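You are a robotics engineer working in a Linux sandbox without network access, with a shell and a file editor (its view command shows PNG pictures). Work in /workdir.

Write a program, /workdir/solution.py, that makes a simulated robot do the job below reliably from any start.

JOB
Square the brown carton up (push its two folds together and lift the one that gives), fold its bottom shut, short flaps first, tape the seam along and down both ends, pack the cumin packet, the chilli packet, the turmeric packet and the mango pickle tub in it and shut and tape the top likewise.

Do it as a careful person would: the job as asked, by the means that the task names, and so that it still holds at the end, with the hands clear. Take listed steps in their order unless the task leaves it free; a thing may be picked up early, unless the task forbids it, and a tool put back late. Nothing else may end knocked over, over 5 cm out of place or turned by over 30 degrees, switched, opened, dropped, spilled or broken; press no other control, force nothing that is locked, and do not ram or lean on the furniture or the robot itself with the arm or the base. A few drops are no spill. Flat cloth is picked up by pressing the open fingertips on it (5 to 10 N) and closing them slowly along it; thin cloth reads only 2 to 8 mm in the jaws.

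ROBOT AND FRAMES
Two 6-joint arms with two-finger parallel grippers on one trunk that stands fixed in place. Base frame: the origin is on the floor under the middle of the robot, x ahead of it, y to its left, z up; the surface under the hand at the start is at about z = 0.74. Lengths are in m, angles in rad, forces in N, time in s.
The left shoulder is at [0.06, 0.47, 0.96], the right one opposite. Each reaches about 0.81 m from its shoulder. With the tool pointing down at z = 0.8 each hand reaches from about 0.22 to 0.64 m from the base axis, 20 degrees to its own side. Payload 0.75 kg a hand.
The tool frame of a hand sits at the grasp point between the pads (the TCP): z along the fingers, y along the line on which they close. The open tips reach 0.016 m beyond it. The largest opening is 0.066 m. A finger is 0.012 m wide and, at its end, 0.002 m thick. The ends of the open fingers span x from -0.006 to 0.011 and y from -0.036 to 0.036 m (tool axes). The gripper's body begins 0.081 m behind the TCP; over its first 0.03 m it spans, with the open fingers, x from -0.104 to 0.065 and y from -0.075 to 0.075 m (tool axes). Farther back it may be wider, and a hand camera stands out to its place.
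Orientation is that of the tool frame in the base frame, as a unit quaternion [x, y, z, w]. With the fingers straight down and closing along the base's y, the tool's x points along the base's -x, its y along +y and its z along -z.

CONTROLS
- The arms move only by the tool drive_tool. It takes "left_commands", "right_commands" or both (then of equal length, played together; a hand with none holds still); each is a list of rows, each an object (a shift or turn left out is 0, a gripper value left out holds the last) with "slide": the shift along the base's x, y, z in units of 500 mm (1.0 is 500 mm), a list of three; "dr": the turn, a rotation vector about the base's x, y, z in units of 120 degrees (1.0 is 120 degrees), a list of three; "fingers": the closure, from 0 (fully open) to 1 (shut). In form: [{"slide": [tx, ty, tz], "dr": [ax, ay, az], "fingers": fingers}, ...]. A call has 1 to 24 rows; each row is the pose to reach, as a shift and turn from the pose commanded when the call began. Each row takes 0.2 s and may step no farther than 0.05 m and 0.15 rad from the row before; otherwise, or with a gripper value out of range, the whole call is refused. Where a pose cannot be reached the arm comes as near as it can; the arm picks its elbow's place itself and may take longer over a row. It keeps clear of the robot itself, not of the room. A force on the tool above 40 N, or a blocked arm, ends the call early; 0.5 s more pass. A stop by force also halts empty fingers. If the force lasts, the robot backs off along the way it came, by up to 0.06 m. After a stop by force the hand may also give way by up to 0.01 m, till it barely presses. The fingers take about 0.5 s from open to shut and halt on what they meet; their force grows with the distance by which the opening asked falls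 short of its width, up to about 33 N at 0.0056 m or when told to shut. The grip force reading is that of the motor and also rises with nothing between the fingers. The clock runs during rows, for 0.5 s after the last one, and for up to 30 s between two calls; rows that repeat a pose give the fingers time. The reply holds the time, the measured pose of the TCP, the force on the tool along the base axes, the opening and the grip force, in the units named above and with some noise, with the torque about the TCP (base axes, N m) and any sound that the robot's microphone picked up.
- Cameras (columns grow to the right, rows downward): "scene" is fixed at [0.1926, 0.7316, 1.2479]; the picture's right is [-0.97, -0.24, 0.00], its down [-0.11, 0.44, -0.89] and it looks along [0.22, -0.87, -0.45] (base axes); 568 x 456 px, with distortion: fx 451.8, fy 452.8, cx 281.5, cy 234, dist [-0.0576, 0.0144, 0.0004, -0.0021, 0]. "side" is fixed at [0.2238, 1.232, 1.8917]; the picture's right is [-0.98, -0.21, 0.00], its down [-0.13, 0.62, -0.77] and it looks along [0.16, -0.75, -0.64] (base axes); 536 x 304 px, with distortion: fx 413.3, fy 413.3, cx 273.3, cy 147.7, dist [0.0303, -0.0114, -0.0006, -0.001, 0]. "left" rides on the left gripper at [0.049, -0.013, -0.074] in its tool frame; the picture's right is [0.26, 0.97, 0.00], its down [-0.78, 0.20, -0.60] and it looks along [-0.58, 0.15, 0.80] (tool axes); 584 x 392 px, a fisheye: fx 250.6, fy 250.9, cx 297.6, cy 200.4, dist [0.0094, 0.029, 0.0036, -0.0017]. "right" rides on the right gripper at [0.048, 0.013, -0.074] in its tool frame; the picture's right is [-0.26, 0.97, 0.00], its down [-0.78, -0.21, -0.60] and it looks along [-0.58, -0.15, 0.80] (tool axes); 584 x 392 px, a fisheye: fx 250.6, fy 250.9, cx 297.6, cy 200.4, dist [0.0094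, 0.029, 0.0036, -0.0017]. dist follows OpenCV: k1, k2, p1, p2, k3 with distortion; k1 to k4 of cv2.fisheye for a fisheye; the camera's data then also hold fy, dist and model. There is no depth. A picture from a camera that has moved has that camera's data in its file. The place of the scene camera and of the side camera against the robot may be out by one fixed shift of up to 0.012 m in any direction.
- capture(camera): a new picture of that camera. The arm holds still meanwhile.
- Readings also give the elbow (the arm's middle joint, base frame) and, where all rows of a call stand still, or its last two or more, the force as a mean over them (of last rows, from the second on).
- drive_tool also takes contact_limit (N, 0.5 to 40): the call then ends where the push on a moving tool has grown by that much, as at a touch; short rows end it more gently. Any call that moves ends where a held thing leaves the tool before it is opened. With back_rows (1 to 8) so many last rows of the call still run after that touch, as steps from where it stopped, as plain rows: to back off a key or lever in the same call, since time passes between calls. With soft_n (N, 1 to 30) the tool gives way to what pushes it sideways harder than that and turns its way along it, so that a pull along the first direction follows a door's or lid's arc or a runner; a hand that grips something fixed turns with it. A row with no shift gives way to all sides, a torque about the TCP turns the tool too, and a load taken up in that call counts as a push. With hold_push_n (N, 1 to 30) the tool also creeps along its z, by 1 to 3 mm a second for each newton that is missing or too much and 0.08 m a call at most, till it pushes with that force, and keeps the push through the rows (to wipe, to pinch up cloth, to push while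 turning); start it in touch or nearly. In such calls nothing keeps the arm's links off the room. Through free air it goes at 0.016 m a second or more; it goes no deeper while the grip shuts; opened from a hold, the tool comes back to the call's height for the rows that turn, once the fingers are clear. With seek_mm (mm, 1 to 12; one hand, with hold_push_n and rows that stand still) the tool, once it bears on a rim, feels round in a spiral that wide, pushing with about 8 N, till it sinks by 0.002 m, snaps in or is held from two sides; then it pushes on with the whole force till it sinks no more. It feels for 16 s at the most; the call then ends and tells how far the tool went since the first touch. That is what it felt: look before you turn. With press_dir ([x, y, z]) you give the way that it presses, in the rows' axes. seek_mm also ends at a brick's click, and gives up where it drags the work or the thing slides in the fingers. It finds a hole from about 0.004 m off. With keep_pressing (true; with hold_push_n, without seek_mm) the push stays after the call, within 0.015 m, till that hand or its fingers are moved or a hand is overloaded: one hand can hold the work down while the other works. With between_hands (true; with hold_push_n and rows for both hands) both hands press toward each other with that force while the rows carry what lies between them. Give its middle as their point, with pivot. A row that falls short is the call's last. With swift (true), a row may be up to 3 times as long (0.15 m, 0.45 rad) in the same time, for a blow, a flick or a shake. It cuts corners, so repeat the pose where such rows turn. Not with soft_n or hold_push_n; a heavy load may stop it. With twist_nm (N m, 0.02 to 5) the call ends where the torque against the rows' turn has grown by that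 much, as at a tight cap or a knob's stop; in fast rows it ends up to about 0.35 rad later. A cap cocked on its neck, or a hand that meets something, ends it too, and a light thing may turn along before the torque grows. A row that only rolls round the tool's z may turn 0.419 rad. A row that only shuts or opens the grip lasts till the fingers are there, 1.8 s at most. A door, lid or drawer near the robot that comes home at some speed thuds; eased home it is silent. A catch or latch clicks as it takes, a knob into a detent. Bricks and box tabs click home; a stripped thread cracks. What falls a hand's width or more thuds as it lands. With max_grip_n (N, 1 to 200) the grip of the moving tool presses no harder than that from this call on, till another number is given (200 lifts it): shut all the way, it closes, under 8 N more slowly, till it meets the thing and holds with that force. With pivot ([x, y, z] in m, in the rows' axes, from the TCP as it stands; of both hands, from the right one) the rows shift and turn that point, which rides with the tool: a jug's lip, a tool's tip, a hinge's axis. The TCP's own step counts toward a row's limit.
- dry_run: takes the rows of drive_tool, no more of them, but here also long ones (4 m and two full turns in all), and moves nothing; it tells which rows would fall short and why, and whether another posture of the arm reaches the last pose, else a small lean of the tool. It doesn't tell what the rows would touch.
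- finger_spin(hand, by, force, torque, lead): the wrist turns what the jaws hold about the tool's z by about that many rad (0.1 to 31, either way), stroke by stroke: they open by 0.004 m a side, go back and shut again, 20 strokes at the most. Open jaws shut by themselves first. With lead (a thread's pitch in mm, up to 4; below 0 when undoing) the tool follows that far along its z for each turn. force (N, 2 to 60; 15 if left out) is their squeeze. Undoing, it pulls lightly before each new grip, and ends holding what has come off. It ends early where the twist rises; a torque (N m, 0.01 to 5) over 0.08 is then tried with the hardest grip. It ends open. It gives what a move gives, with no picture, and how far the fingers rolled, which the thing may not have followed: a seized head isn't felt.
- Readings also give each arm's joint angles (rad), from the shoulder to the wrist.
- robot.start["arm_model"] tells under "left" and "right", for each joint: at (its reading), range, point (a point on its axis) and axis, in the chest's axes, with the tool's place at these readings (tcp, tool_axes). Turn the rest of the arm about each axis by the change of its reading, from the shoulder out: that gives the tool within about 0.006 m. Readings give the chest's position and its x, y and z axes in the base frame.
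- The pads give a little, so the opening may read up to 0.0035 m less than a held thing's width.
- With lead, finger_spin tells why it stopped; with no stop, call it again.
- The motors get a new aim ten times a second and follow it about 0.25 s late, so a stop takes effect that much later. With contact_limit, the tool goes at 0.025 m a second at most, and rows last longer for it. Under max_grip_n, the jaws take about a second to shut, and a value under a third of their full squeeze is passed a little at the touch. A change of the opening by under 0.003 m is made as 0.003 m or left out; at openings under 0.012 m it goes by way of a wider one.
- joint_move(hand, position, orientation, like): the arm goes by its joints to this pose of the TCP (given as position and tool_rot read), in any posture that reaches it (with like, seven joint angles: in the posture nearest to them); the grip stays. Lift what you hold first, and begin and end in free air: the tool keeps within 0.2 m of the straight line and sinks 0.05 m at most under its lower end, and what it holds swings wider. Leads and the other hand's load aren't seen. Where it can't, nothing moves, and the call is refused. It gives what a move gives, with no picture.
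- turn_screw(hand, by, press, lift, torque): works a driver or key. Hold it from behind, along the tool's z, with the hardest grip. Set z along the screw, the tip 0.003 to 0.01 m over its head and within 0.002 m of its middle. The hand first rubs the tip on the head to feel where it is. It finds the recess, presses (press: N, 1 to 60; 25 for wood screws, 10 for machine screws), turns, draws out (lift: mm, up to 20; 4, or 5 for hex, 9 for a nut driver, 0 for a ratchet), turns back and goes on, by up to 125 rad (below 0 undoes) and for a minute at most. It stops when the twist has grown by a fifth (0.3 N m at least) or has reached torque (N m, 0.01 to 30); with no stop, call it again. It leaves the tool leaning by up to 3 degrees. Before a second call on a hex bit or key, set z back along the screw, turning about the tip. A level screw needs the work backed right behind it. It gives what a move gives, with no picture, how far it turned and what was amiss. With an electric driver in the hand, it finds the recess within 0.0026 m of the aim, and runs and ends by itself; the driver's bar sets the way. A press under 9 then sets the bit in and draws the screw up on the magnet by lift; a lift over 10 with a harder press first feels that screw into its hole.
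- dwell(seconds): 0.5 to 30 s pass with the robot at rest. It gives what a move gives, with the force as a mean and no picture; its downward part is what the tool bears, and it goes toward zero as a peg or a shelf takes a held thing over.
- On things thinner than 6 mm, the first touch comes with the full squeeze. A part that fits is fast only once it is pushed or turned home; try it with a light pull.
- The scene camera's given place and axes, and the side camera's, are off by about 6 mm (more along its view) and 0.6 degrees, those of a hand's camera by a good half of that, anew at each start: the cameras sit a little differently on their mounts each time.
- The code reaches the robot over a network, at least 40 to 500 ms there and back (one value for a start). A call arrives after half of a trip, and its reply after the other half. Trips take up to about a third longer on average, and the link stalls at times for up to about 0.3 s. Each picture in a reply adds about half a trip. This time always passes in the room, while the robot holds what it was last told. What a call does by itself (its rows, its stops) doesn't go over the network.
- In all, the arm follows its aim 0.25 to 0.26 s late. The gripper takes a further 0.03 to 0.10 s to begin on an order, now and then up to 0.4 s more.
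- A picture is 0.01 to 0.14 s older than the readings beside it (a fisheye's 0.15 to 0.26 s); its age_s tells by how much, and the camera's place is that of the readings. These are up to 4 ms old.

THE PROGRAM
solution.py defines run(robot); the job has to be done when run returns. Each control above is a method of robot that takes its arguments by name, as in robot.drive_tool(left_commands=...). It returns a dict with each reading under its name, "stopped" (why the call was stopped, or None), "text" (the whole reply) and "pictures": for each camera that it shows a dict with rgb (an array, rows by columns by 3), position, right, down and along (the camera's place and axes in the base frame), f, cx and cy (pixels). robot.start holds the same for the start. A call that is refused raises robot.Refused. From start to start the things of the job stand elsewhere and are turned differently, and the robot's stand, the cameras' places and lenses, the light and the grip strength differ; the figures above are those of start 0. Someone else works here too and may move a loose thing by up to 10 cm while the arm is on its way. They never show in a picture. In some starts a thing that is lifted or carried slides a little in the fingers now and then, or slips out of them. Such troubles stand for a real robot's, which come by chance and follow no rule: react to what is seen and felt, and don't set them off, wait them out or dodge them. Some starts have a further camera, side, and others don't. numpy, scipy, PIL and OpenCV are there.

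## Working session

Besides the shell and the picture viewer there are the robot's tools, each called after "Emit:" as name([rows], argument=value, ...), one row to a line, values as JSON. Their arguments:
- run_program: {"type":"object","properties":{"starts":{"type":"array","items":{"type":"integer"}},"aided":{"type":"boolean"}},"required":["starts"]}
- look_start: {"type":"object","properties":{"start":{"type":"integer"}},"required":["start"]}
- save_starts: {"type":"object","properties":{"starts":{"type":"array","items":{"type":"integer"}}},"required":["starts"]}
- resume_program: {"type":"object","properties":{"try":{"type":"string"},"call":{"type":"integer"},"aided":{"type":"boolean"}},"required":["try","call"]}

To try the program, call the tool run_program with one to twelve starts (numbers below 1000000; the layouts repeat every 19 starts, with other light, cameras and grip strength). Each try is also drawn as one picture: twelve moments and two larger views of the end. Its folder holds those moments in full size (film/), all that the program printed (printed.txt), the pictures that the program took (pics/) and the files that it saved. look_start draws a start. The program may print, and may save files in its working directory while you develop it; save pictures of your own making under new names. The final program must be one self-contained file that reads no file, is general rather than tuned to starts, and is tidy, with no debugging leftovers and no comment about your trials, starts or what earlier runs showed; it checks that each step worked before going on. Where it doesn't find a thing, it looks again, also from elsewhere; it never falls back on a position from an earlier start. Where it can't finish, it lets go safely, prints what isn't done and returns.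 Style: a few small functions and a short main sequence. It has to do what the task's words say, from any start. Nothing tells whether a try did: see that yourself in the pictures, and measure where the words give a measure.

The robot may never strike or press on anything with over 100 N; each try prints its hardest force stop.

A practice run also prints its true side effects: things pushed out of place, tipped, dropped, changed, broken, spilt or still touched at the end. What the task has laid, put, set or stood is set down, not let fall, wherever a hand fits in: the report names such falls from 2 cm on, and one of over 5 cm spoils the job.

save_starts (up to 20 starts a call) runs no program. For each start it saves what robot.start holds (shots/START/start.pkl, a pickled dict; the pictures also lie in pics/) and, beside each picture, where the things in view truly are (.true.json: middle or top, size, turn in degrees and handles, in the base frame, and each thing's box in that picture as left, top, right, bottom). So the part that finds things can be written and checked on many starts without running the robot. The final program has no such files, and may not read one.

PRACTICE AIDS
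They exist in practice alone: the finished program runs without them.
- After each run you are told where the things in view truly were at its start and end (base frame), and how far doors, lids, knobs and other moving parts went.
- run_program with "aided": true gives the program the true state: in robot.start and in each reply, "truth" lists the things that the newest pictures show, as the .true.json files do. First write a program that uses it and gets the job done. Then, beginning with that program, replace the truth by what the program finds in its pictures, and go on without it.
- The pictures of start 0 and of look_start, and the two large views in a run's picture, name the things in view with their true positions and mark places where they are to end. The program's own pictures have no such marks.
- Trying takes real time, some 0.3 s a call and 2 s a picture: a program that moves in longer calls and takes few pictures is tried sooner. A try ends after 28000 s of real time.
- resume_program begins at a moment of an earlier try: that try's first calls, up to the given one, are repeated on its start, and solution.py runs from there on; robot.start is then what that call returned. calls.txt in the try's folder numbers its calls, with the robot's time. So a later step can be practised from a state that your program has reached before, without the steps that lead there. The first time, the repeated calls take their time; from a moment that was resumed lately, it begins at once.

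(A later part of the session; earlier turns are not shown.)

```bash
cd /workdir && ls && ls src dev runs | head -100 && cat src/10_motion.py
```

```text
__pycache__
dev
l.sh
mk.sh
pics
runs
shots
solution.py
src
start0
tmp
v.sh
dev:
base0.py
cal.py
cal2.py
cam.py
dbg.py
e1.py
e10.py
e11.py
e12.py
e13.py
e14.py
e15.py
e2.py
e3.py
e4.py
e5.py
e6.py
e7.py
e8.py
e9.py
fake.py
fit_sag.py
h.py
h2.py
kin.py
kp.py
mont.py
off.py
reach.py
rig.py
s1.py
s2.py

runs:
002_start1
003_start1
004_start1
005_start1
005_start2
005_start9
006_start1
007_start1
008_start1
009_start1
010_start1
011_start1
012_start1
013_start1
014_start1
014_start20
015_start1
015_start20
016_start1
016_start20
016_start3
016_start39
017_start1
017_start20
017_start3
017_start5
018_start1
018_start3
018_start5
019_start1
019_start2
019_start20
019_start4
020_start1
020_start4
021_start1
021_start4
022_start1
022_start4
023_start4
024_start4
025_start4
026_start4
027_start4
028_start4
029_start4
030_start4
031_start1
031_start4
031_start7

src:
10_motion.py
20_camera.py
30_carton.py
from itertools import product

import cv2
import numpy as np
from scipy.optimize import least_squares
from scipy.spatial import cKDTree
from scipy.spatial.transform import Rotation

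HANDS = ('left', 'right')
TABLE = 0.74
X, Y, Z = np.eye(3)


class Failed(Exception):
    """A step that could not be done."""


# ---------------------------------------------------------------- geometry

def unit(v):
    v = np.asarray(v, float)
    return v / np.linalg.norm(v, axis=-1, keepdims=True)


def turn(axis, degrees):
    return Rotation.from_rotvec(np.radians(degrees) * np.asarray(axis, float)).as_matrix()


def rotmat(v):
    return Rotation.from_rotvec(v).as_matrix()


def rotvec(R):
    return Rotation.from_matrix(R).as_rotvec()


def frame(z, y):
    """Tool axes with the fingers along z, closing along y."""
    z = unit(z)
    y = unit(y - z * np.dot(y, z))
    return np.column_stack([np.cross(y, z), y, z])


def wrap(angle):
    return (angle + np.pi) % (2 * np.pi) - np.pi


# ---------------------------------------------------------------- arm model

SIDE = {'left': -1.0, 'right': 1.0}
UPPER, UPPER_BEND, FOREARM, HAND = 0.30585, 0.19595, 0.3, 0.1997
JOINT_LOW = np.array([-3.05, -1.81, 0.22, -3.05, -1.83, -3.05])
JOINT_HIGH = np.array([3.05, 1.22, 3.10, 3.05, 2.19, 3.05])
JOINT_STEP = np.array([0.08, 0.09, 0.1, 0.14, 0.13, 0.14])
JOINT_PLAY = np.array([0.0044, 0.012, 0.009, 0.003, 0.003, 0.005])
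JOINT_SAG = np.array([0.0, 0.044, 0.023, 0.066, 0.054, 0.017])
JOINT_STIFFNESS = np.array([68.0, 220.0, 260.0, 120.0, 150.0, 40.0])


def shoulder(hand):
    return np.array([0.06, -0.47 * SIDE[hand], 0.96])


def about_z(a):
    c, s = np.cos(a), np.sin(a)
    return np.array([[c, -s, 0], [s, c, 0], [0, 0, 1.0]])


def about_y(a):
    c, s = np.cos(a), np.sin(a)
    return np.array([[c, 0, s], [0, 1.0, 0], [-s, 0, c]])


def chain(hand, q):
    """Tool pose, and the axis and a point of each joint."""
    s, base = SIDE[hand], shoulder(hand)
    waist = about_z(s * q[0])
    elbow = base + UPPER * (waist @ about_y(q[1] + UPPER_BEND))[:, 2]
    forearm = waist @ about_y(q[1] + q[2])
    wrist = elbow + FOREARM * forearm[:, 2]
    rolled = forearm @ about_z(s * q[3])
    R = rolled @ about_y(q[4]) @ about_z(s * q[5])
    axes = np.array([s * Z, waist[:, 1], waist[:, 1], s * forearm[:, 2], rolled[:, 1], s * R[:, 2]])
    return wrist + HAND * R[:, 2], R, axes, np.array([base, base, elbow, wrist, wrist, wrist])


def joints_for(hand, p, R, like=None):
    """Joint angles for a tool pose (nearest to like), or None if it is too far."""
    s, w = SIDE[hand], p - HAND * R[:, 2] - shoulder(hand)
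    heading, out = np.arctan2(w[1], w[0]), np.hypot(w[0], w[1])
    cosine = (w @ w - UPPER ** 2 - FOREARM ** 2) / (2 * UPPER * FOREARM)
    if abs(cosine) > 1:
        return None
    bend = np.arccos(cosine)
    lean = np.arctan2(out, w[2]) - np.arctan2(FOREARM * np.sin(bend), UPPER + FOREARM * cosine)
    M = (about_z(heading) @ about_y(lean + bend)).T @ R
    roll, spin = np.arctan2(M[1, 2], M[0, 2]), np.arctan2(M[2, 1], -M[2, 0])
    pitch = np.arccos(np.clip(M[2, 2], -1, 1))
    arm = [s * heading, lean - UPPER_BEND, bend + UPPER_BEND]
    q = np.array(arm + [s * roll, pitch, s * spin])
    like = np.array(arm + [0, 0.3, 0]) if like is None else like
    return min((q, other_wrist(q)), key=lambda q: np.abs(q - like).sum())


def other_wrist(q):
    return np.array([*q[:3], wrap(q[3] + np.pi), -q[4], wrap(q[5] + np.pi)])


def joint_margin(q):
    return -1.0 if q is None else np.minimum(q - JOINT_LOW, JOINT_HIGH - q).min()


def sag(hand, q):
    """How far the joints give under the hand's weight."""
    _, R, axes, points = chain(hand, q)
    weight_at = points[3] + 0.1 * R[:, 2] - 0.012 * R[:, 0]
    return JOINT_SAG * np.einsum('ij,ij->i', np.cross(weight_at - points, -Z), axes)


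def give(hand, q, push):
    """How far the joints give when the tool pushes with this force."""
    p, _, axes, points = chain(hand, q)
    return np.einsum('ij,ij->i', np.cross(p - points, push), axes) / JOINT_STIFFNESS


class Arm:
    """Turns wanted tool poses into commands that allow for the joints' play and sag."""

    def __init__(self, hand, reply):
        self.hand = hand
        self.read(reply)
        self.play = np.zeros(6)
        self.shift, self.twist = np.zeros(3), np.eye(3)
        self.rest()

    def read(self, reply):
        get = lambda key: np.array(reply[f'{self.hand}_{key}'], float)
        self.p, self.R = get('position'), Rotation.from_quat(get('tool_rot')).as_matrix()
        self.joints = np.delete(get('joint angles'), 2)
        self.force, self.opening = get('force'), float(get('opening'))

    def rest(self):
        """Takes the pose that is read as the wanted one."""
        self.aim, self.q = (self.p, self.R, np.zeros(3)), self.joints
        self.sent = chain(self.hand, self.q - sag(self.hand, self.q))[:2]

    def command(self, p, R, push):
        self.aim = (p, R, push)
        p, R = p + self.shift, self.twist @ R
        q = joints_for(self.hand, p, R, self.q)
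        if q is None:
            raise Failed(f'the {self.hand} hand cannot reach {np.round(p, 3)}')
        self.play = np.clip(self.play + 5 * (q - self.q), -JOINT_PLAY, JOINT_PLAY)
        self.q = q
        return chain(self.hand, q + self.play - sag(self.hand, q) + give(self.hand, q, push))[:2]

    def posture(self, p, R, like):
        q = joints_for(self.hand, p + self.shift, self.twist @ R, like)
        if q is not None and joint_margin(q) < 0:
            q = other_wrist(q)
        if joint_margin(q) < 0:
            raise Failed(f'the {self.hand} hand cannot reach {np.round(p, 3)}')
        return q

    def pose_at(self, q):
        p, R = chain(self.hand, q)[:2]
        return p - self.shift, self.twist.T @ R, np.zeros(3)

    def learn(self):
        """Takes what a move through free air fell short into the next commands."""
        self.shift = np.clip(self.shift + self.aim[0] - self.p, -0.03, 0.03)
        self.twist = rotmat(np.clip(rotvec(self.aim[1] @ self.R.T @ self.twist), -0.12, 0.12))
        q = joints_for(self.hand, self.aim[0] + self.shift, self.twist @ self.aim[1], self.q)
        self.q = self.q if q is None else q

    def error(self):
        return np.linalg.norm(self.aim[0] - self.p)


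class Rig:
    """Both arms and the cameras."""

    def __init__(self, robot):
        self.robot, self.reply = robot, robot.start
        self.arm = {hand: Arm(hand, robot.start) for hand in HANDS}

    def take(self, reply):
        self.reply = reply
        for arm in self.arm.values():
            arm.read(reply)

    def send(self, poses, fingers, options):
        rows = {}
        for hand, path in poses.items():
            p0, R0 = self.arm[hand].sent
            grip = {'fingers': float(fingers[hand])} if hand in fingers else {}
            rows[f'{hand}_commands'] = [dict(slide=((p - p0) / 0.5).tolist(),
                                             dr=(rotvec(R @ R0.T) / np.radians(120)).tolist(), **grip)
                                        for p, R in path]
        self.take(self.robot.drive_tool(**rows, **options))
        for hand, path in poses.items():
            self.arm[hand].sent = path[-1]

    def follow(self, paths, fingers={}, free=True, **options):
        """Plays equally long lists of close poses; returns why it was stopped, or None."""
        poses = {hand: [self.arm[hand].command(*pose) for pose in path] for hand, path in paths.items()}
        poses = subdivide(poses, {hand: self.arm[hand].sent for hand in poses})
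        for k in range(0, len(next(iter(poses.values()))), 24):
            self.send({hand: path[k:k + 24] for hand, path in poses.items()}, fingers, options)
            if self.reply['stopped'] or 'out of reach' in self.reply['text']:
                for hand in poses:
                    self.arm[hand].rest()
                return self.reply['stopped'] or 'out of reach'
        for hand in paths if free is True else free or ():
            self.arm[hand].learn()

    def move(self, left=None, right=None, fingers={}, step=0.035, spin=0.11, **options):
        """Straight moves through poses (position, axes[, push]); None keeps the last; two hands go in step."""
        ways = {hand: way for hand, way in zip(HANDS, (left, right)) if way}
        last = {hand: self.arm[hand].aim for hand in ways}
        paths = {hand: [] for hand in ways}
        for k in range(max(map(len, ways.values()))):
            goal = {hand: [old if new is None else np.asarray(new, float)
                           for old, new in zip(last[hand], (*way[min(k, len(way) - 1)], np.zeros(3)))]
                    for hand, way in ways.items()}
            count = max(steps_between(last[hand], goal[hand], step, spin) for hand in ways)
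            for hand in ways:
                paths[hand] += between(last[hand], goal[hand], count)
            last = goal
        return self.follow(paths, fingers, **options)

    def travel(self, left=None, right=None, fingers={}, **options):
        """Like move, but along straight lines of the joints: for changes of posture in free air."""
        ways = {hand: way for hand, way in zip(HANDS, (left, right)) if way}
        last = {hand: self.arm[hand].q for hand in ways}
        paths = {hand: [] for hand in ways}
        for k in range(max(map(len, ways.values()))):
            goal = {hand: self.arm[hand].posture(*way[min(k, len(way) - 1)][:2], last[hand]) for hand, way in ways.items()}
            count = max(1, *(int(np.ceil((np.abs(goal[hand] - last[hand]) / JOINT_STEP).max())) for hand in ways))
            for hand in ways:
                paths[hand] += [self.arm[hand].pose_at(q) for q in np.linspace(last[hand], goal[hand], count + 1)[1:]]
            last = goal
        return self.follow(paths, fingers, **options)

    def go(self, hand, *way, fingers=None, **options):
        return self.move(**{hand: way or [(None, None)]}, fingers={} if fingers is None else {hand: fingers}, **options)

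    def look(self, camera):
        return Camera(self.robot.capture(camera=camera)['pictures'][camera])


def steps_between(a, b, step, spin):
    far = max(np.linalg.norm(b[0] - a[0]) / step, np.linalg.norm(rotvec(b[1] @ a[1].T)) / spin,
              *(np.linalg.norm(new - old) / 5 for old, new in zip(a[2:], b[2:])))
    return max(1, int(np.ceil(far - 1e-6)))


def between(a, b, count):
    v = rotvec(b[1] @ a[1].T)
    return [(a[0] + (b[0] - a[0]) * t, rotmat(v * t) @ a[1], *(old + (new - old) * t for old, new in zip(a[2:], b[2:])))
            for t in np.arange(1, count + 1) / count]


def subdivide(paths, last):
    """Splits the rows that are longer than the controller takes."""
    out = {hand: [] for hand in paths}
    for k in range(len(next(iter(paths.values())))):
        count = max(steps_between(last[hand], path[k], 0.049, 0.147) for hand, path in paths.items())
        for hand, path in paths.items():
            out[hand] += between(last[hand], path[k], count)
        last = {hand: path[k] for hand, path in paths.items()}
    return out
```

```bash
cd /workdir && cat src/20_camera.py src/30_carton.py dev/dbg.py dev/h.py dev/h2.py mk.sh l.sh
```

```text
# ---------------------------------------------------------------- pictures

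class Camera:
    """A picture with the place, axes and lens of the camera that took it."""

    def __init__(self, picture):
        self.rgb, self.p = picture['rgb'], np.array(picture['position'], float)
        self.R = Rotation.from_matrix(np.column_stack([picture[k] for k in ('right', 'down', 'along')])).as_matrix()
        self.f = np.array([picture['f'], picture.get('fy', picture['f'])])
        self.centre = np.array([picture['cx'], picture['cy']])
        self.k, self.fisheye = np.array(picture.get('dist', np.zeros(5)), float), picture.get('model') == 'fisheye'
        smooth = cv2.GaussianBlur(self.rgb.astype(np.float32), (0, 0), 0.7)
        self.light = smooth.max(2)
        self.tint = -np.diff(np.log(smooth + 4), axis=2)

    def pixels(self, local):
        """Where points, given in the camera's axes, show."""
        k = self.k
        if self.fisheye:
            r = np.hypot(local[..., 0], local[..., 1]) + 1e-12
            angle = np.arctan2(r, local[..., 2])
            xy = local[..., :2] * (angle * np.polyval([*k[3::-1], 1], np.minimum(angle ** 2, 3)) / r)[..., None]
        else:
            x, y = np.moveaxis(local[..., :2] / np.maximum(local[..., 2:], 1e-3), -1, 0)
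            r2 = np.minimum(x * x + y * y, 2)
            scale = np.polyval([k[4], k[1], k[0], 1], r2)
            xy = np.stack([x * scale + 2 * k[2] * x * y + k[3] * (r2 + 2 * x * x),
                           y * scale + 2 * k[3] * x * y + k[2] * (r2 + 2 * y * y)], -1)
        return xy * self.f + self.centre

    def project(self, points):
        return self.pixels((np.asarray(points, float) - self.p) @ self.R)

    def sample(self, image, pixels):
        """Values of an image at a list or grid of pixels, zero beyond its border."""
        grid = np.atleast_3d(np.asarray(pixels, np.float32).T).T.reshape(-1, np.shape(pixels)[-2], 2)
        values = cv2.remap(np.asarray(image, np.float32), grid[..., 0], grid[..., 1], cv2.INTER_LINEAR)
        return values.reshape(np.shape(pixels)[:-1] + np.shape(image)[2:])

    def rays(self, pixels):
        flat = (np.reshape(pixels, (-1, 2)) - self.centre) / self.f
        if self.fisheye:
            angle = r = np.hypot(*flat.T) + 1e-12
            for _ in range(8):
                angle = r / np.polyval([*self.k[3::-1], 1], angle ** 2)
            local = np.column_stack([flat * (np.sin(angle) / r)[:, None], np.cos(angle)])
        else:
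            local = np.column_stack([cv2.undistortPoints(flat[:, None], np.eye(3), self.k)[:, 0], np.ones(len(flat))])
        return (unit(local) @ self.R.T).reshape(*np.shape(pixels)[:-1], 3)

    def on_plane(self, pixels, z):
        rays = self.rays(pixels)
        return self.p + rays * ((z - self.p[2]) / rays[..., 2])[..., None]


class Outline:
    """The border of the pixels of one tint in a picture."""

    def __init__(self, camera, likeness):
        self.camera, self.likeness = camera, likeness
        inside = (likeness > 0).astype(np.uint8)
        rows, columns = np.nonzero(inside > cv2.erode(inside, np.ones((3, 3), np.uint8)))
        soft = cv2.GaussianBlur(np.clip(likeness, -1, 1), (0, 0), 1.2)
        slope = np.column_stack([cv2.Sobel(soft, cv2.CV_32F, *d)[rows, columns] / 8 for d in ((1, 0), (0, 1))])
        steep = np.linalg.norm(slope, axis=1)
        keep = steep > 0.1
        self.normals = -slope[keep] / steep[keep, None]
        beyond = np.clip(soft[rows, columns][keep] / steep[keep], -1.5, 1.5)
        self.points = np.column_stack([columns, rows])[keep] + self.normals * beyond[:, None]

    def match(self, pixels, normals, gate):
        """For each pixel the nearest border point that faces the same way, and whether it lies within the gate."""
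        if not len(self.points):
            return pixels, np.zeros(len(pixels), bool)
        far, index = cKDTree(np.hstack([self.points, self.normals * gate * 2])).query(np.hstack([pixels, normals * gate * 2]))
        return self.points[index], far < gate


# ---------------------------------------------------------------- fitting shapes made of blocks

def block(centre, axes, size):
    """A block as a 3 x 4 array: its half edges and its centre."""
    return np.column_stack([np.asarray(axes) * np.asarray(size) / 2, centre])


def placed(blocks, p, R):
    return R @ blocks + np.outer(p, [0, 0, 0, 1])


def struck(blocks, origin, points):
    """Whether the rays from origin through the points meet a block."""
    inverse = np.linalg.inv(blocks[:, :, :3])
    start = np.einsum('bij,bj->bi', inverse, origin - blocks[:, :, 3])[:, None]
    way = (points - origin) @ inverse.transpose(0, 2, 1) + 1e-12
    near, far = (-np.sign(way) - start) / way, (np.sign(way) - start) / way
    return (np.maximum(near.max(2), 0) < far.min(2)).any(0)


def silhouette(blocks, origin):
    """Points of the blocks' outline as seen from origin: block, place on it, and outward direction."""
    index, spots, along = [], [], []
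    for b, axis, one, other in product(range(len(blocks)), range(3), (-1, 1), (-1, 1)):
        count = int(np.linalg.norm(blocks[b, :, axis]) / 0.003)
        spots += [[*np.roll([t, one, other], axis), 1] for t in (np.arange(count) * 2 + 1) / max(count, 1) - 1]
        index, along = index + [b] * count, along + [blocks[b, :, axis]] * count
    index, spots = np.array(index), np.array(spots)
    points = np.einsum('nij,nj->ni', blocks[index], spots)
    side = unit(np.cross(points - origin, along))
    free = [sum(struck(blocks, origin, points + side * s * d) for d in (0.0004, 0.004)) == 0 for s in (1, -1)]
    keep = free[0] != free[1]
    return index[keep], spots[keep], (side * np.where(free[0], 1, -1)[:, None])[keep]


# ---------------------------------------------------------------- the carton's shape

LENGTH, WIDTH, HEIGHT, FLAP, CARD = 0.21, 0.15, 0.101, 0.076, 0.0035


def carton_blocks(corner=90.0, upper=(0, 0, 0, 0), lower=(0, 0, 0, 0)):
    """Walls and flaps about the carton's middle, the seam along x; flaps in the order -y, +x, +y, -x."""
    long, short = X * LENGTH, turn(Z, corner) @ X * WIDTH
    blocks = []
    for k, (edge, middle) in enumerate(((long, -short / 2), (short, long / 2), (-long, short / 2), (-short, -long / 2))):
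        along, size = unit(edge), np.linalg.norm(edge)
        out = np.cross(along, Z)
        middle = middle + out * CARD / 2
        blocks.append(block(middle, np.column_stack([along, out, Z]), (size + CARD, CARD, HEIGHT)))
        for end, angle in ((Z, np.radians(upper[k])), (-Z, np.radians(lower[k]))):
            way = end * np.cos(angle) - out * np.sin(angle)
            hinge = middle + end * (HEIGHT / 2 - 0.004 * (k % 2))
            blocks.append(block(hinge + way * FLAP / 2, np.column_stack([along, np.cross(along, way), way]), (size - 0.005, CARD, FLAP)))
    return np.array(blocks)


def lying_carton(p, yaw, corner=2.0):
    """The carton on its lower long wall, whose middle is at p."""
    R = turn(Z, yaw) @ np.column_stack([-Y, Z, -X])
    return placed(carton_blocks(corner), np.append(p[:2], TABLE + CARD) + R @ turn(Z, corner) @ X * WIDTH / 2, R)
# ---- development logging (never part of the final program)
import pickle, traceback
def say(*a):
    with open('say.txt', 'a') as f: print(*a, file=f)
def r3(x, n=3): return np.round(np.asarray(x, float), n).tolist()
LOG = []; TRUTH = {}; NCALL = [0]
def _note(o):
    for t in o.get('truth') or []: TRUTH[t['name'].replace('brown carton ', '')] = dict(t, n=NCALL[0])
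def _extra(o):
    return ' | '.join(l for l in o['text'].split('\n') if not l.startswith(('left_', 'right_', 'chest', 'time_s', 'left joints', 'right joints', 'stops so far', 'truth')))[:230]
def tline():
    c = TRUTH.get('brown carton')
    if not c: return ''
    return f"C {c['centre']} {c['yaw']:.0f} {c.get('tilt')} " + ' '.join(f"{''.join(w[0] for w in k.split())}={v['now']:.1f}" for k, v in sorted(TRUTH.items()) if 'now' in v and v['n'] == NCALL[0] and (abs(v['now']) > 1.5) and k not in ('back wall', 'right wall'))
class Spy:
    def __init__(s, robot): s.r = robot; s.start = robot.start; s.Refused = robot.Refused; _note(robot.start)
    def __getattr__(s, name):
        def call(**kw):
            o = getattr(s.r, name)(**kw); NCALL[0] += 1; _note(o)
            LOG.append(dict(n=NCALL[0], name=name, kw=kw, o={k: v for k, v in o.items() if k != 'pictures'}, pic=(o.get('pictures') or {}).get(kw.get('camera')), cam=kw.get('camera')))
            return o
        return call
_follow = Rig.follow
def _logged(s, paths, fingers={}, free=True, **options):
    aims = {h: v[-1] for h, v in paths.items()}
    out = _follow(s, paths, fingers, free, **options)
    line = f"#{NCALL[0]} {s.reply['time_s']:.0f}s"
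    for h in HANDS if BOTH[0] else aims:
        p, R = aims.get(h, s.arm[h].aim)[:2]
        a = s.arm[h]
        line += f" {h[0].upper()} {r3(p)} e{r3((a.p - p) * 1000, 0)} {np.degrees(np.linalg.norm(rotvec(a.R @ R.T))):.0f}d F{r3(a.force, 0)} o{a.opening*1000:.0f}".replace('.0,', ',').replace('.0]', ']').replace(', ', ',')
    _state(s); LOG[-1]['TRUTH'] = dict(TRUTH)
    if not QUIET[0]: say(line, tline(), _extra(s.reply))
    return out
Rig.follow = _logged
def _state(rig):
    LOG[-1]['state'] = {h: dict(a.__dict__) for h, a in rig.arm.items()}
    LOG[-1]['memo'] = pickle.dumps(MEMO)
MEMO = {}; QUIET = [False]; BOTH = [False]
def note(*a):
    with open("note.txt", "a") as f: print(*a, file=f)
def run(robot):
    if 'RESUME' in globals(): NCALL[0] = RESUME[0]
    rig = Rig(Spy(robot))
    if 'RESUME' in globals():
        import base64
        st, memo, truth = pickle.loads(base64.b64decode(RESUME[1]))
        MEMO.update(pickle.loads(memo))
        for k, v in truth.items(): TRUTH.setdefault(k, v)
        for h, d in st.items(): rig.arm[h].__dict__.update(d)
        rig.take(robot.start)
    try: trial(rig)
    except Exception: say(traceback.format_exc()); print(traceback.format_exc()[-300:])
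    pickle.dump(LOG, open('log.pkl', 'wb'))
def expect(c, yaw): pass
def lean(hand, t, a=X):
    s = SIDE[hand]; u = np.cross(Z, a)
    return frame(s * u * np.sin(np.radians(t)) - Z * np.cos(np.radians(t)), -s * a)
def tipat(p, R, off=np.array([0.0025, 0, 0.016])):
    return (np.asarray(p) - R @ off, R)
def cpos():
    c = np.array(TRUTH['brown carton']['centre']); c[2] = TABLE; return c
def drag(rig, goal):
    for _ in range(3):
        c = cpos(); yaw = TRUTH['brown carton']['yaw'] + 90; d = goal - c
        if np.linalg.norm(d) < 0.012 and abs(yaw) < 3: return
        def poses(c, yaw, dz):
            a = turn(Z, yaw) @ X; u = np.cross(Z, a)
            return [tipat(c + u * 0.05 + Z * (0.008 + dz), lean('left', 20, a))], [tipat(c - u * 0.10 + Z * (0.012 + dz), lean('right', 20, a))]
        rig.move(*poses(c, yaw, 0.06), fingers={'left': 0.3, 'right': 0.3})
        rig.move(*poses(c, yaw, 0.012))
        rig.move(*poses(c, yaw, -0.001), free=False, step=0.01)
        rig.move(*poses(goal + unit(d) * 0.008, 0, -0.001), free=False, step=0.012, spin=0.05)
        rig.move(*poses(goal, 0, 0.04), free=False)
def edge_pose(hand, kind, t, w, fold, gap, z):
    """pose whose lowest fingertip corner is at height z and whose pushing tip is gap outside the fold"""
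    s = SIDE[hand]
    R = lean(hand, t) if kind == 'a' else frame(s * Y * np.sin(np.radians(t)) - Z * np.cos(np.radians(t)), Y)
    C = np.array([[x, y, 0.016] for x in (-0.006, 0.011) for y in (-w / 2 - 0.003, -w / 2, w / 2, w / 2 + 0.003)]) @ R.T
    low = C[:, 2].min(); near = C[C[:, 2] < low + 0.009]
    return np.array([fold[0], fold[1] - s * gap - s * (s * near[:, 1]).max(), TABLE + z - low]), R
def vee(c, alpha, t, w, b, out=0.0, down=0.0):
    """right hand: lower fingertip on the right wall, b from the fold"""
    a, t = np.radians(alpha), np.radians(t)
    tip = c + np.array([0, -0.105 - (0.15 - b) * np.cos(a) - out * np.sin(a), 0.003 + (0.15 - b) * np.sin(a) - out * np.cos(a) - down])
    R = frame(Y * np.sin(t) - Z * np.cos(t), Y)
    return tip - R @ [0.0025, -w / 2, 0.016], R
def feel_down(rig, hands, step=0.003, most=0.03):
    """lowers the hands in small steps till each bears on something"""
    todo = list(hands)
    for _ in range(int(most / step)):
        rig.move(**{h: [(rig.arm[h].aim[0] - Z * step, None)] for h in todo}, free=False)
        todo = [h for h in todo if not (rig.arm[h].p[2] - rig.arm[h].aim[0][2] > 0.0015 and rig.arm[h].force[2] > 9)]
        if not todo: return True
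#!/bin/bash
# mk.sh [-r RUN CALL] files...
cd /workdir; RES=""
if [ "$1" = "-r" ]; then RES=$(python3 - "$2" "$3" <<'PY'
import sys,pickle,base64,glob
n=int(sys.argv[2]); L=pickle.load(open(f'runs/{sys.argv[1]}/log.pkl','rb'))
e=[e for e in L if e['n']<=n and 'state' in e][-1]
print(f"RESUME = ({n}, {base64.b64encode(pickle.dumps((e['state'],e['memo'],e['TRUTH'])))!r})")
PY
); shift 3; fi
{ cat src/[0-8]*.py dev/dbg.py dev/h.py "$@"; echo "$RES"; } > solution.py; python3 -m py_compile solution.py; date
#!/bin/bash
# l.sh [run] [n] : compact log
cd /workdir; date; for r in $(ls -d runs/${1:-$(ls runs | tail -1 | cut -c1-3)}*); do echo $r; cat $r/note.txt 2>/dev/null; [ "${2:-40}" != 0 ] && tail -n ${2:-40} $r/say.txt | sed -E 's/([LR]) \[[^]]*\]/\1/g; s/; the commanded pose is now the measured one//' | cut -c1-220; done; true
```

```bash
cd /workdir && cat dev/s1.py dev/s2.py dev/e14.py
```

```text
def fold_at(alpha):
    a = np.radians(alpha)
    return np.array([0, -0.15 * np.cos(a), 0.15 * np.sin(a)])
def arc_push(alpha, force):
    d = Y * 0.21 - fold_at(alpha)
    return unit(d) * force
def open_up(rig):
    gy = TRUTH['blue tape gun']['centre'][1]
    QUIET[0] = True; drag(rig, np.array([0.335, gy + 0.35, TABLE])); BOTH[0] = True
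    c = cpos(); l, r = rig.arm['left'], rig.arm['right']
    L = lambda gap, z: [edge_pose('left', 'u', 45, 0, c + Y * 0.105, gap, z)]
    Rr = lambda gap, z: [edge_pose('right', 'a', 31, 0, c - Y * 0.255, gap, z)]
    rig.move(L(0.008, 0.04), Rr(0.010, 0.05), fingers={'left': 1, 'right': 1})
    rig.move(L(0.008, 0.009), Rr(0.010, 0.009), step=0.015)
    feel_down(rig, HANDS)
    z = r.p[2] - Rr(0, 0)[0][0][2] + 0.001
    rig.move(None, Rr(0.010, z + 0.001), free=False)
    rig.go('right', *Rr(0.006, z), step=0.004)
    for k in range(8):
        rig.go('right', (r.aim[0] + Y * 0.008 + Z * (Rr(0, z)[0][0][2] - r.p[2]) * 0.6, None), free=False, step=0.004)
        if r.aim[0][1] - r.p[1] > 0.007: break
    hinge = r.p - fold_at(2); QUIET[0] = False
    rig.move([(None, None, -Y * 10)], [(r.p, None, Y * 15)], free=False)
    for al, f in ((10, 20), (20, 18), (35, 15), (50, 14)):
        rig.move([(None, None, -Y * f * 0.7)], [(hinge + fold_at(al), None, arc_push(al, f))], free=False, step=0.008)
    MEMO['hinge'] = hinge; MEMO['stop'] = l.aim[:2]
    return hinge

def square(rig):
    hinge = open_up(rig); l, r = rig.arm['left'], rig.arm['right']; R0 = r.aim[1]
    rig.move([(None, None, -Y * 4)], [(hinge + fold_at(al), None, arc_push(al, 7)) for al in (60, 70, 80, 88)], free=False, step=0.014)
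    rig.move([(None, None)], [(hinge + fold_at(90), None, Y * 4 - Z * 11)], free=False, step=0.014)
    B = hinge + R0 @ [-0.005, 0, 0.016]; MEMO['B'] = B; say('B', r3(B), r3(cpos() + [0, -0.105, 0.0035]))
    Rl = frame(-Y * np.sin(np.radians(36)) - Z * np.cos(np.radians(36)), Y)
    top = lambda al, dz: tipat(np.array([B[0], B[1] + 0.075, TABLE + 0.007 + dz]) + fold_at(al), Rl)
    rig.go('left', (l.aim[0] + Y * 0.02 + Z * 0.015, None), (l.aim[0] + Y * 0.05 + Z * 0.17, None), top(94, 0.03), top(94, 0.012))
    feel_down(rig, ['left'])
    dz = l.p[2] - top(90, 0)[0][2]
    rig.move([(*top(al, dz), -Z * 8) for al in (100, 104)], [(hinge + fold_at(al), None, Y * 3 - Z * 3) for al in (96, 100)], free=False, step=0.012)
    rig.go('right', (r.p + [0, -0.02, 0.015], None), (r.p + [0, -0.1, 0.05], None), free=False)
    BOTH[0] = False
    rig.go('left', *[(*top(al, dz), -Z * 8) for al in (112, 120, 128, 136)], free=False, step=0.012)
    rig.robot.dwell(seconds=3)
    rig.go('left', *[(*top(al, dz + up), -Z * f) for al, up, f in ((125, 0, 4), (112, 0, 3), (100, 0.002, 0), (94, 0.008, 0), (94, 0.04, 0))], free=False, step=0.016)
    note('rest', TRUTH['left wall']['now'], r3(cpos()))
def clamp_pose(hand, mid, half, roll, yaw=0):
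    s = SIDE[hand]; Q = turn(Z, yaw)
    R = Q @ turn(Y, roll - 60) @ frame(s * Y, s * Z)
    return tipat(mid - Q @ Y * s * half, R)
def stand_up(rig):
    l, r = rig.arm['left'], rig.arm['right']
    al = TRUTH['left wall']['now']; yaw = TRUTH['brown carton']['yaw'] + 90
    mid = cpos() + Z * 0.09 - Y * 0.087 / np.tan(np.radians(al))
    P = lambda mid, half, roll, yaw=0, f=0: [[(*clamp_pose(h, mid, half, roll, yaw), turn(Z, yaw) @ Y * SIDE[h] * f)] for h in HANDS]
    BOTH[0] = True
    rig.move(*P(mid + Z * 0.12, 0.15, 0, yaw), fingers={'left': 0, 'right': 0})
    rig.move(*P(mid, 0.135, 0, yaw))
    rig.move(*P(mid, 0.106, 0, yaw, 8), free=False, step=0.008)
    high = mid + Z * 0.085
    rig.move(*P(mid + Z * 0.03, 0.106, 0, yaw, 8), free=False, step=0.015)
    rig.move(*P(high, 0.106, 25, 0, 8), free=False, step=0.015)
    rig.move(*P(high, 0.106, 90, 0, 8), free=False, step=0.015)
    low = np.array([0.35, high[1] - 0.03, TABLE + 0.1255])
    rig.move(*P(low + Z * 0.012, 0.106, 90, 0, 8), free=False, step=0.015)
    rig.move(*P(low - Z * 0.002, 0.106, 90, 0, 8), free=False, step=0.005)
    rig.move(*P(low, 0.15, 90, 0, 0), free=False, step=0.01)
def flap_pose(hand, hinge, inward, angle, radius, t, off=0.0):
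    a = np.radians(angle)
    along, normal = Z * np.cos(a) + inward * np.sin(a), Z * np.sin(a) - inward * np.cos(a)
    R = frame(inward * np.sin(np.radians(t)) - Z * np.cos(np.radians(t)), np.cross(Z, inward))
    C = np.array([[-0.005, 0, 0.016], [0.010, 0, 0.016]]) @ R.T
    return hinge + along * radius + normal * (0.0035 + off) - C[np.argmin(C @ normal)], R
def flaps(): return {k.replace(' flap', ''): round(v['now']) for k, v in TRUTH.items() if 'flap' in k and abs(v['now']) > 2}
def box():
    t = TRUTH['inside']
    return np.array(t['top']) * [1, 1, 0], t['yaw']
def swing(rig, goal):
    c, yaw = box(); by = -(yaw + 180); by = (by + 180) % 360 - 180
    pose = lambda c, a, z: (c + turn(Z, a) @ Y * 0.0765 + Z * z, turn(Z, a) @ frame(-Z, Y))
    rig.move([(rig.arm['left'].p * [1, 1, 0] + Z * 1.05, None), pose(c, -by, 1.03)], [([0.33, -0.25, 1.02], frame(-Z, Y))], fingers={'left': 0.3})
    rig.go('left', pose(c, -by, 0.975), step=0.015)
    rig.go('left', fingers=1, free=False)
    rig.go('left', *[pose(c + (goal - c) * t, -by * (1 - t), 0.977) for t in np.linspace(0.1, 1, 10)], free=False, step=0.015, spin=0.08)
    rig.go('left', fingers=0.3, free=False)
    rig.go('left', pose(goal, 0, 1.03))
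def long_flaps(rig, rim, hold=3):
    c, yaw = box(); u = turn(Z, (yaw + 90) % 180 - 90) @ Y
    def go(L, **k):
        Q = [[flap_pose(h, c + Z * rim - u * SIDE[h] * 0.075, u * SIDE[h], a, 0.046, 47, off) for h in HANDS] for a, off in L]
        return rig.move([q[0] for q in Q], [q[1] for q in Q], **k)
    rig.move([(flap_pose('left', c + Z * 1.0 + u * 0.075, -u, 0, 0.046, 47, 0.04))], [(flap_pose('right', c + Z * 1.0 - u * 0.075, u, 0, 0.046, 47, 0.04))], fingers={'left': 1, 'right': 1})
    go([(0, 0.02)])
    for L in ([(0, 0.003), (15, 0)], [(30, 0), (45, 0)], [(60, 0), (75, 0), (92, -0.002)]):
        if go(L, free=False, step=0.01): break
    rig.robot.dwell(seconds=hold); a = flaps()
    go([(70, 0), (50, 0.005), (30, 0.02)], free=False, step=0.015); note('long', a, flaps())
def touching(R, point, normal, w=0.0):
    """pose whose fingertips touch the plane through point from the side of normal"""
    C = np.array([[x, y, 0.0] for x in (-0.0075, 0.0075) for y in (-w / 2 - 0.003, w / 2 + 0.003)]) @ R.T
    return tipat(point - normal * (C @ normal).min(), R)
def axes_of(yaw, near):
    s = turn(Z, yaw) @ X
    return s * np.sign(s @ near)
def short_flaps(rig, rim, most=138, hold=3):
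    c, yaw = box(); s = axes_of(yaw, Y); a = np.cross(s, Z)
    def pose(h, angle, off=0.0, radius=0.048):
        inward = s * SIDE[h]; f = np.radians(angle)
        along, normal = Z * np.cos(f) + inward * np.sin(f), Z * np.sin(f) - inward * np.cos(f)
        t = np.radians(np.interp(angle, [0, 45, 125], [42, 36, 22]))
        R = turn(s, -12) @ frame(inward * np.sin(t) - Z * np.cos(t), s)
        return touching(R, c + Z * (rim - 0.004) - inward * 0.105 + a * 0.02 + along * radius + normal * (0.002 + off), normal)
    go = lambda L, **k: rig.move(*[[pose(h, *l) for l in L] for h in HANDS], **k)
    go([(0, 0.04, 0.06)], fingers={'left': 1, 'right': 1})
    go([(0, 0.015)])
    go([(an,) for an in np.linspace(5, most, 10)], free=False, step=0.013)
    rig.robot.dwell(seconds=hold); held = flaps()
    go([(105,), (85,), (68, 0.004), (60, 0.03), (60, 0.07)], free=False, step=0.02)
    note('short', held, flaps(), box())
def first_long(rig, rim):
    c, yaw = box(); s = axes_of(yaw, Y); a = np.cross(s, Z); c = c + Z * rim
    hold = lambda z: [tipat(c + a * 0.028 + Z * z, turn(s, 4) @ frame(-Z, s))]
    hinge = c - a * 0.075
    def pinch(angle, depth):
        Q = turn(s, angle)
        return tipat(hinge + Q @ Z * 0.058 - s * (0.101 - depth), Q @ frame(s, -a))
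    rig.travel(hold(0.09), [pinch(0, -0.07)], fingers={'left': 0, 'right': 0})
    rig.move(hold(0.045), [pinch(0, -0.02)])
    rig.move(hold(-0.014), None, free=False, step=0.01); say(flaps())
    rig.go('right', pinch(0, 0.018), step=0.015)
    rig.go('right', fingers=1, free=False)
    rig.look('scene')
    rig.go('right', pinch(15, 0.018), pinch(30, 0.018), pinch(45, 0.018), free=False, spin=0.09)
    rig.move(hold(0.09), None, free=False)
    rig.go('right', pinch(60, 0.018), pinch(76, 0.018), free=False, spin=0.09)
    rig.robot.dwell(seconds=3); held = flaps()
    rig.go('right', pinch(60, 0.018), pinch(45, 0.018), free=False)
    rig.go('right', fingers=0.7, free=False)
    rig.go('right', pinch(45, -0.05), free=False)
    note('first', held, flaps(), box())
def swing(rig, goal, rim):
    c, yaw = box(); s = axes_of(yaw, Y); by = np.degrees(np.arctan2(s[0], s[1])) + 90
    pose = lambda c, a, z: (c + turn(Z, a) @ Y * 0.0755 + Z * (rim + z), turn(Z, a) @ frame(-Z, Y))
    rig.travel([pose(c, -by, 0.105)], [([0.33, -0.25, 1.0], frame(-Z, Y))], fingers={'left': 0.2, 'right': 0})
    rig.go('left', pose(c, -by, 0.062), step=0.015)
    rig.go('left', fingers=1, free=False)
    rig.go('left', *[pose(c + (goal - c) * t, -by * (1 - t), 0.064) for t in np.linspace(0.1, 1, 10)], free=False, step=0.015, spin=0.08)
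    rig.go('left', fingers=0.3, free=False)
    rig.go('left', pose(goal, 0, 0.11)); expect(goal, 0)
def long_pose(h, c, u, angle, off=0.0, radius=0.05):
    inward = u * SIDE[h]; f = np.radians(angle)
    along, normal = Z * np.cos(f) + inward * np.sin(f), Z * np.sin(f) - inward * np.cos(f)
    R = frame(inward * np.sin(0.8) - Z * np.cos(0.8), np.cross(Z, inward))
    return touching(R, c - inward * 0.075 + along * radius + normal * (0.002 + off), normal)
def long_flaps(rig, rim):
    c, yaw = box(); u = np.cross(Z, axes_of(yaw, X)); c = c + Z * rim
    P = lambda h, *L: [long_pose(h, c, u, *l) for l in L]
    rig.move(P('left', (0, 0.04, 0.09), (0, 0.02)), P('right', (20, 0.05, 0.07), (30, 0.015)), fingers={'left': 1, 'right': 1})
    rig.go('right', *P('right', (40,), (55,), (70,), (85,)), (*P('right', (90,))[0], -Z * 12), free=False, step=0.015)
    rig.go('left', *P('left', (0, 0.004), (15,), (30,), (45,), (60,), (75,), (85,)), (*P('left', (90,))[0], -Z * 10), free=False, step=0.012)
    rig.robot.dwell(seconds=2); held = flaps()
    rig.move(*[P(h, (70,), (50, 0.008), (40, 0.05)) for h in HANDS], free=False, step=0.02)
    note('long', held, flaps(), box())
def hold_seam(rig, rim, at=-0.08):
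    c, yaw = box(); s = axes_of(yaw, X); u = np.cross(Z, s)
    R = turn(u, -25) @ frame(-Z, u)
    pose = lambda z: touching(R, c + s * at + Z * (rim + 0.002 + z), Z, 0.066)
    rig.go('left', pose(0.08), pose(0.055), fingers=0)
    rig.go('left', pose(0.008), (*pose(0), -Z * 18), free=False, step=0.012)
    note('hold', flaps(), box(), r3(rig.arm['left'].p - pose(0)[0]))
def gunframe(gx, gz):
    gx = unit(gx); gz = unit(gz); return np.column_stack([gx, np.cross(gz, gx), gz])
PHI = 25
IN_GUN = frame([np.sin(np.radians(PHI)), 0, -np.cos(np.radians(PHI))], Y)
GRIP = np.array([-0.062, -0.017, -0.004]); ROLLER = np.array([0.141, -0.051, 0.0])
def gun_truth():
    t = TRUTH['blue tape gun']; c, h = np.array(t['centre']), np.array(t['handles'][0]); return c, h, t
def gunline():
    t = TRUTH['blue tape gun']; say('   gun', t['centre'], t['yaw'], t['tilt'], t['handles'], {k: v for k, v in TRUTH.items() if 'tape' in k and k != 'blue tape gun'})
def take_gun(rig):
    t = TRUTH['blue tape gun']; G = turn(Z, t['yaw']); g = np.array(t['centre'])
    p, R = g + G @ GRIP, G @ IN_GUN; MEMO['gun'] = (p, R)
    rig.go('right', (p + Z * 0.2, R), (p + Z * 0.05, R), fingers=0)
    rig.go('right', (p, R), step=0.015)
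    rig.go('right', fingers=1, free=False)
    rig.go('right', (p + Z * 0.03, R), step=0.01)
    rig.go('right', (p + Z * 0.25, R))

def gun_in_hand(rig):
    """roller and gun axes in the tool frame, from the truth"""
    a = rig.arm['right']; c, h, t = gun_truth()
    d = unit(c - h); gy = unit(a.R[:, 1] - d * (d @ a.R[:, 1])); gz = np.cross(d, gy)
    G = turn(gz, -np.degrees(np.arctan2(0.017, 0.094))) @ np.column_stack([d, gy, gz])
    return a.R.T @ (c + G @ ROLLER - a.p), a.R.T @ G
def roller(rig):
    a = rig.arm['right']; o, G = gun_in_hand(rig); return a.p + a.R @ o, a.R @ G
def trial(rig):
    l = rig.arm['left']
    rig.go('left', (l.p + Z * 0.06, None), free=False)
    rig.go('left', (l.p + [0.012, 0.017, 0], None), free=False)
    rig.go('left', (l.p - Z * 0.055, None, -Z * 8), free=False, step=0.012)
    take_gun(rig); gunline()
    c, yaw = box()
    IN = frame([np.sin(np.radians(35)), 0, -np.cos(np.radians(35))], Y); V = gunframe(-Z, -Y)
    rig.travel(None, [(c + [0.155, 0, 0.88] + V @ (GRIP - ROLLER), V @ IN)]); gunline()
    for _ in range(2):
        o, G = gun_in_hand(rig); say(r3(o), r3(G, 2)); R = V @ G.T
        rig.go('right', (c + [0.14, 0, 0.865] - R @ o, R)); say(r3(roller(rig)[0]), r3(roller(rig)[1], 2))
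    rig.look('scene'); rig.look('right')
```

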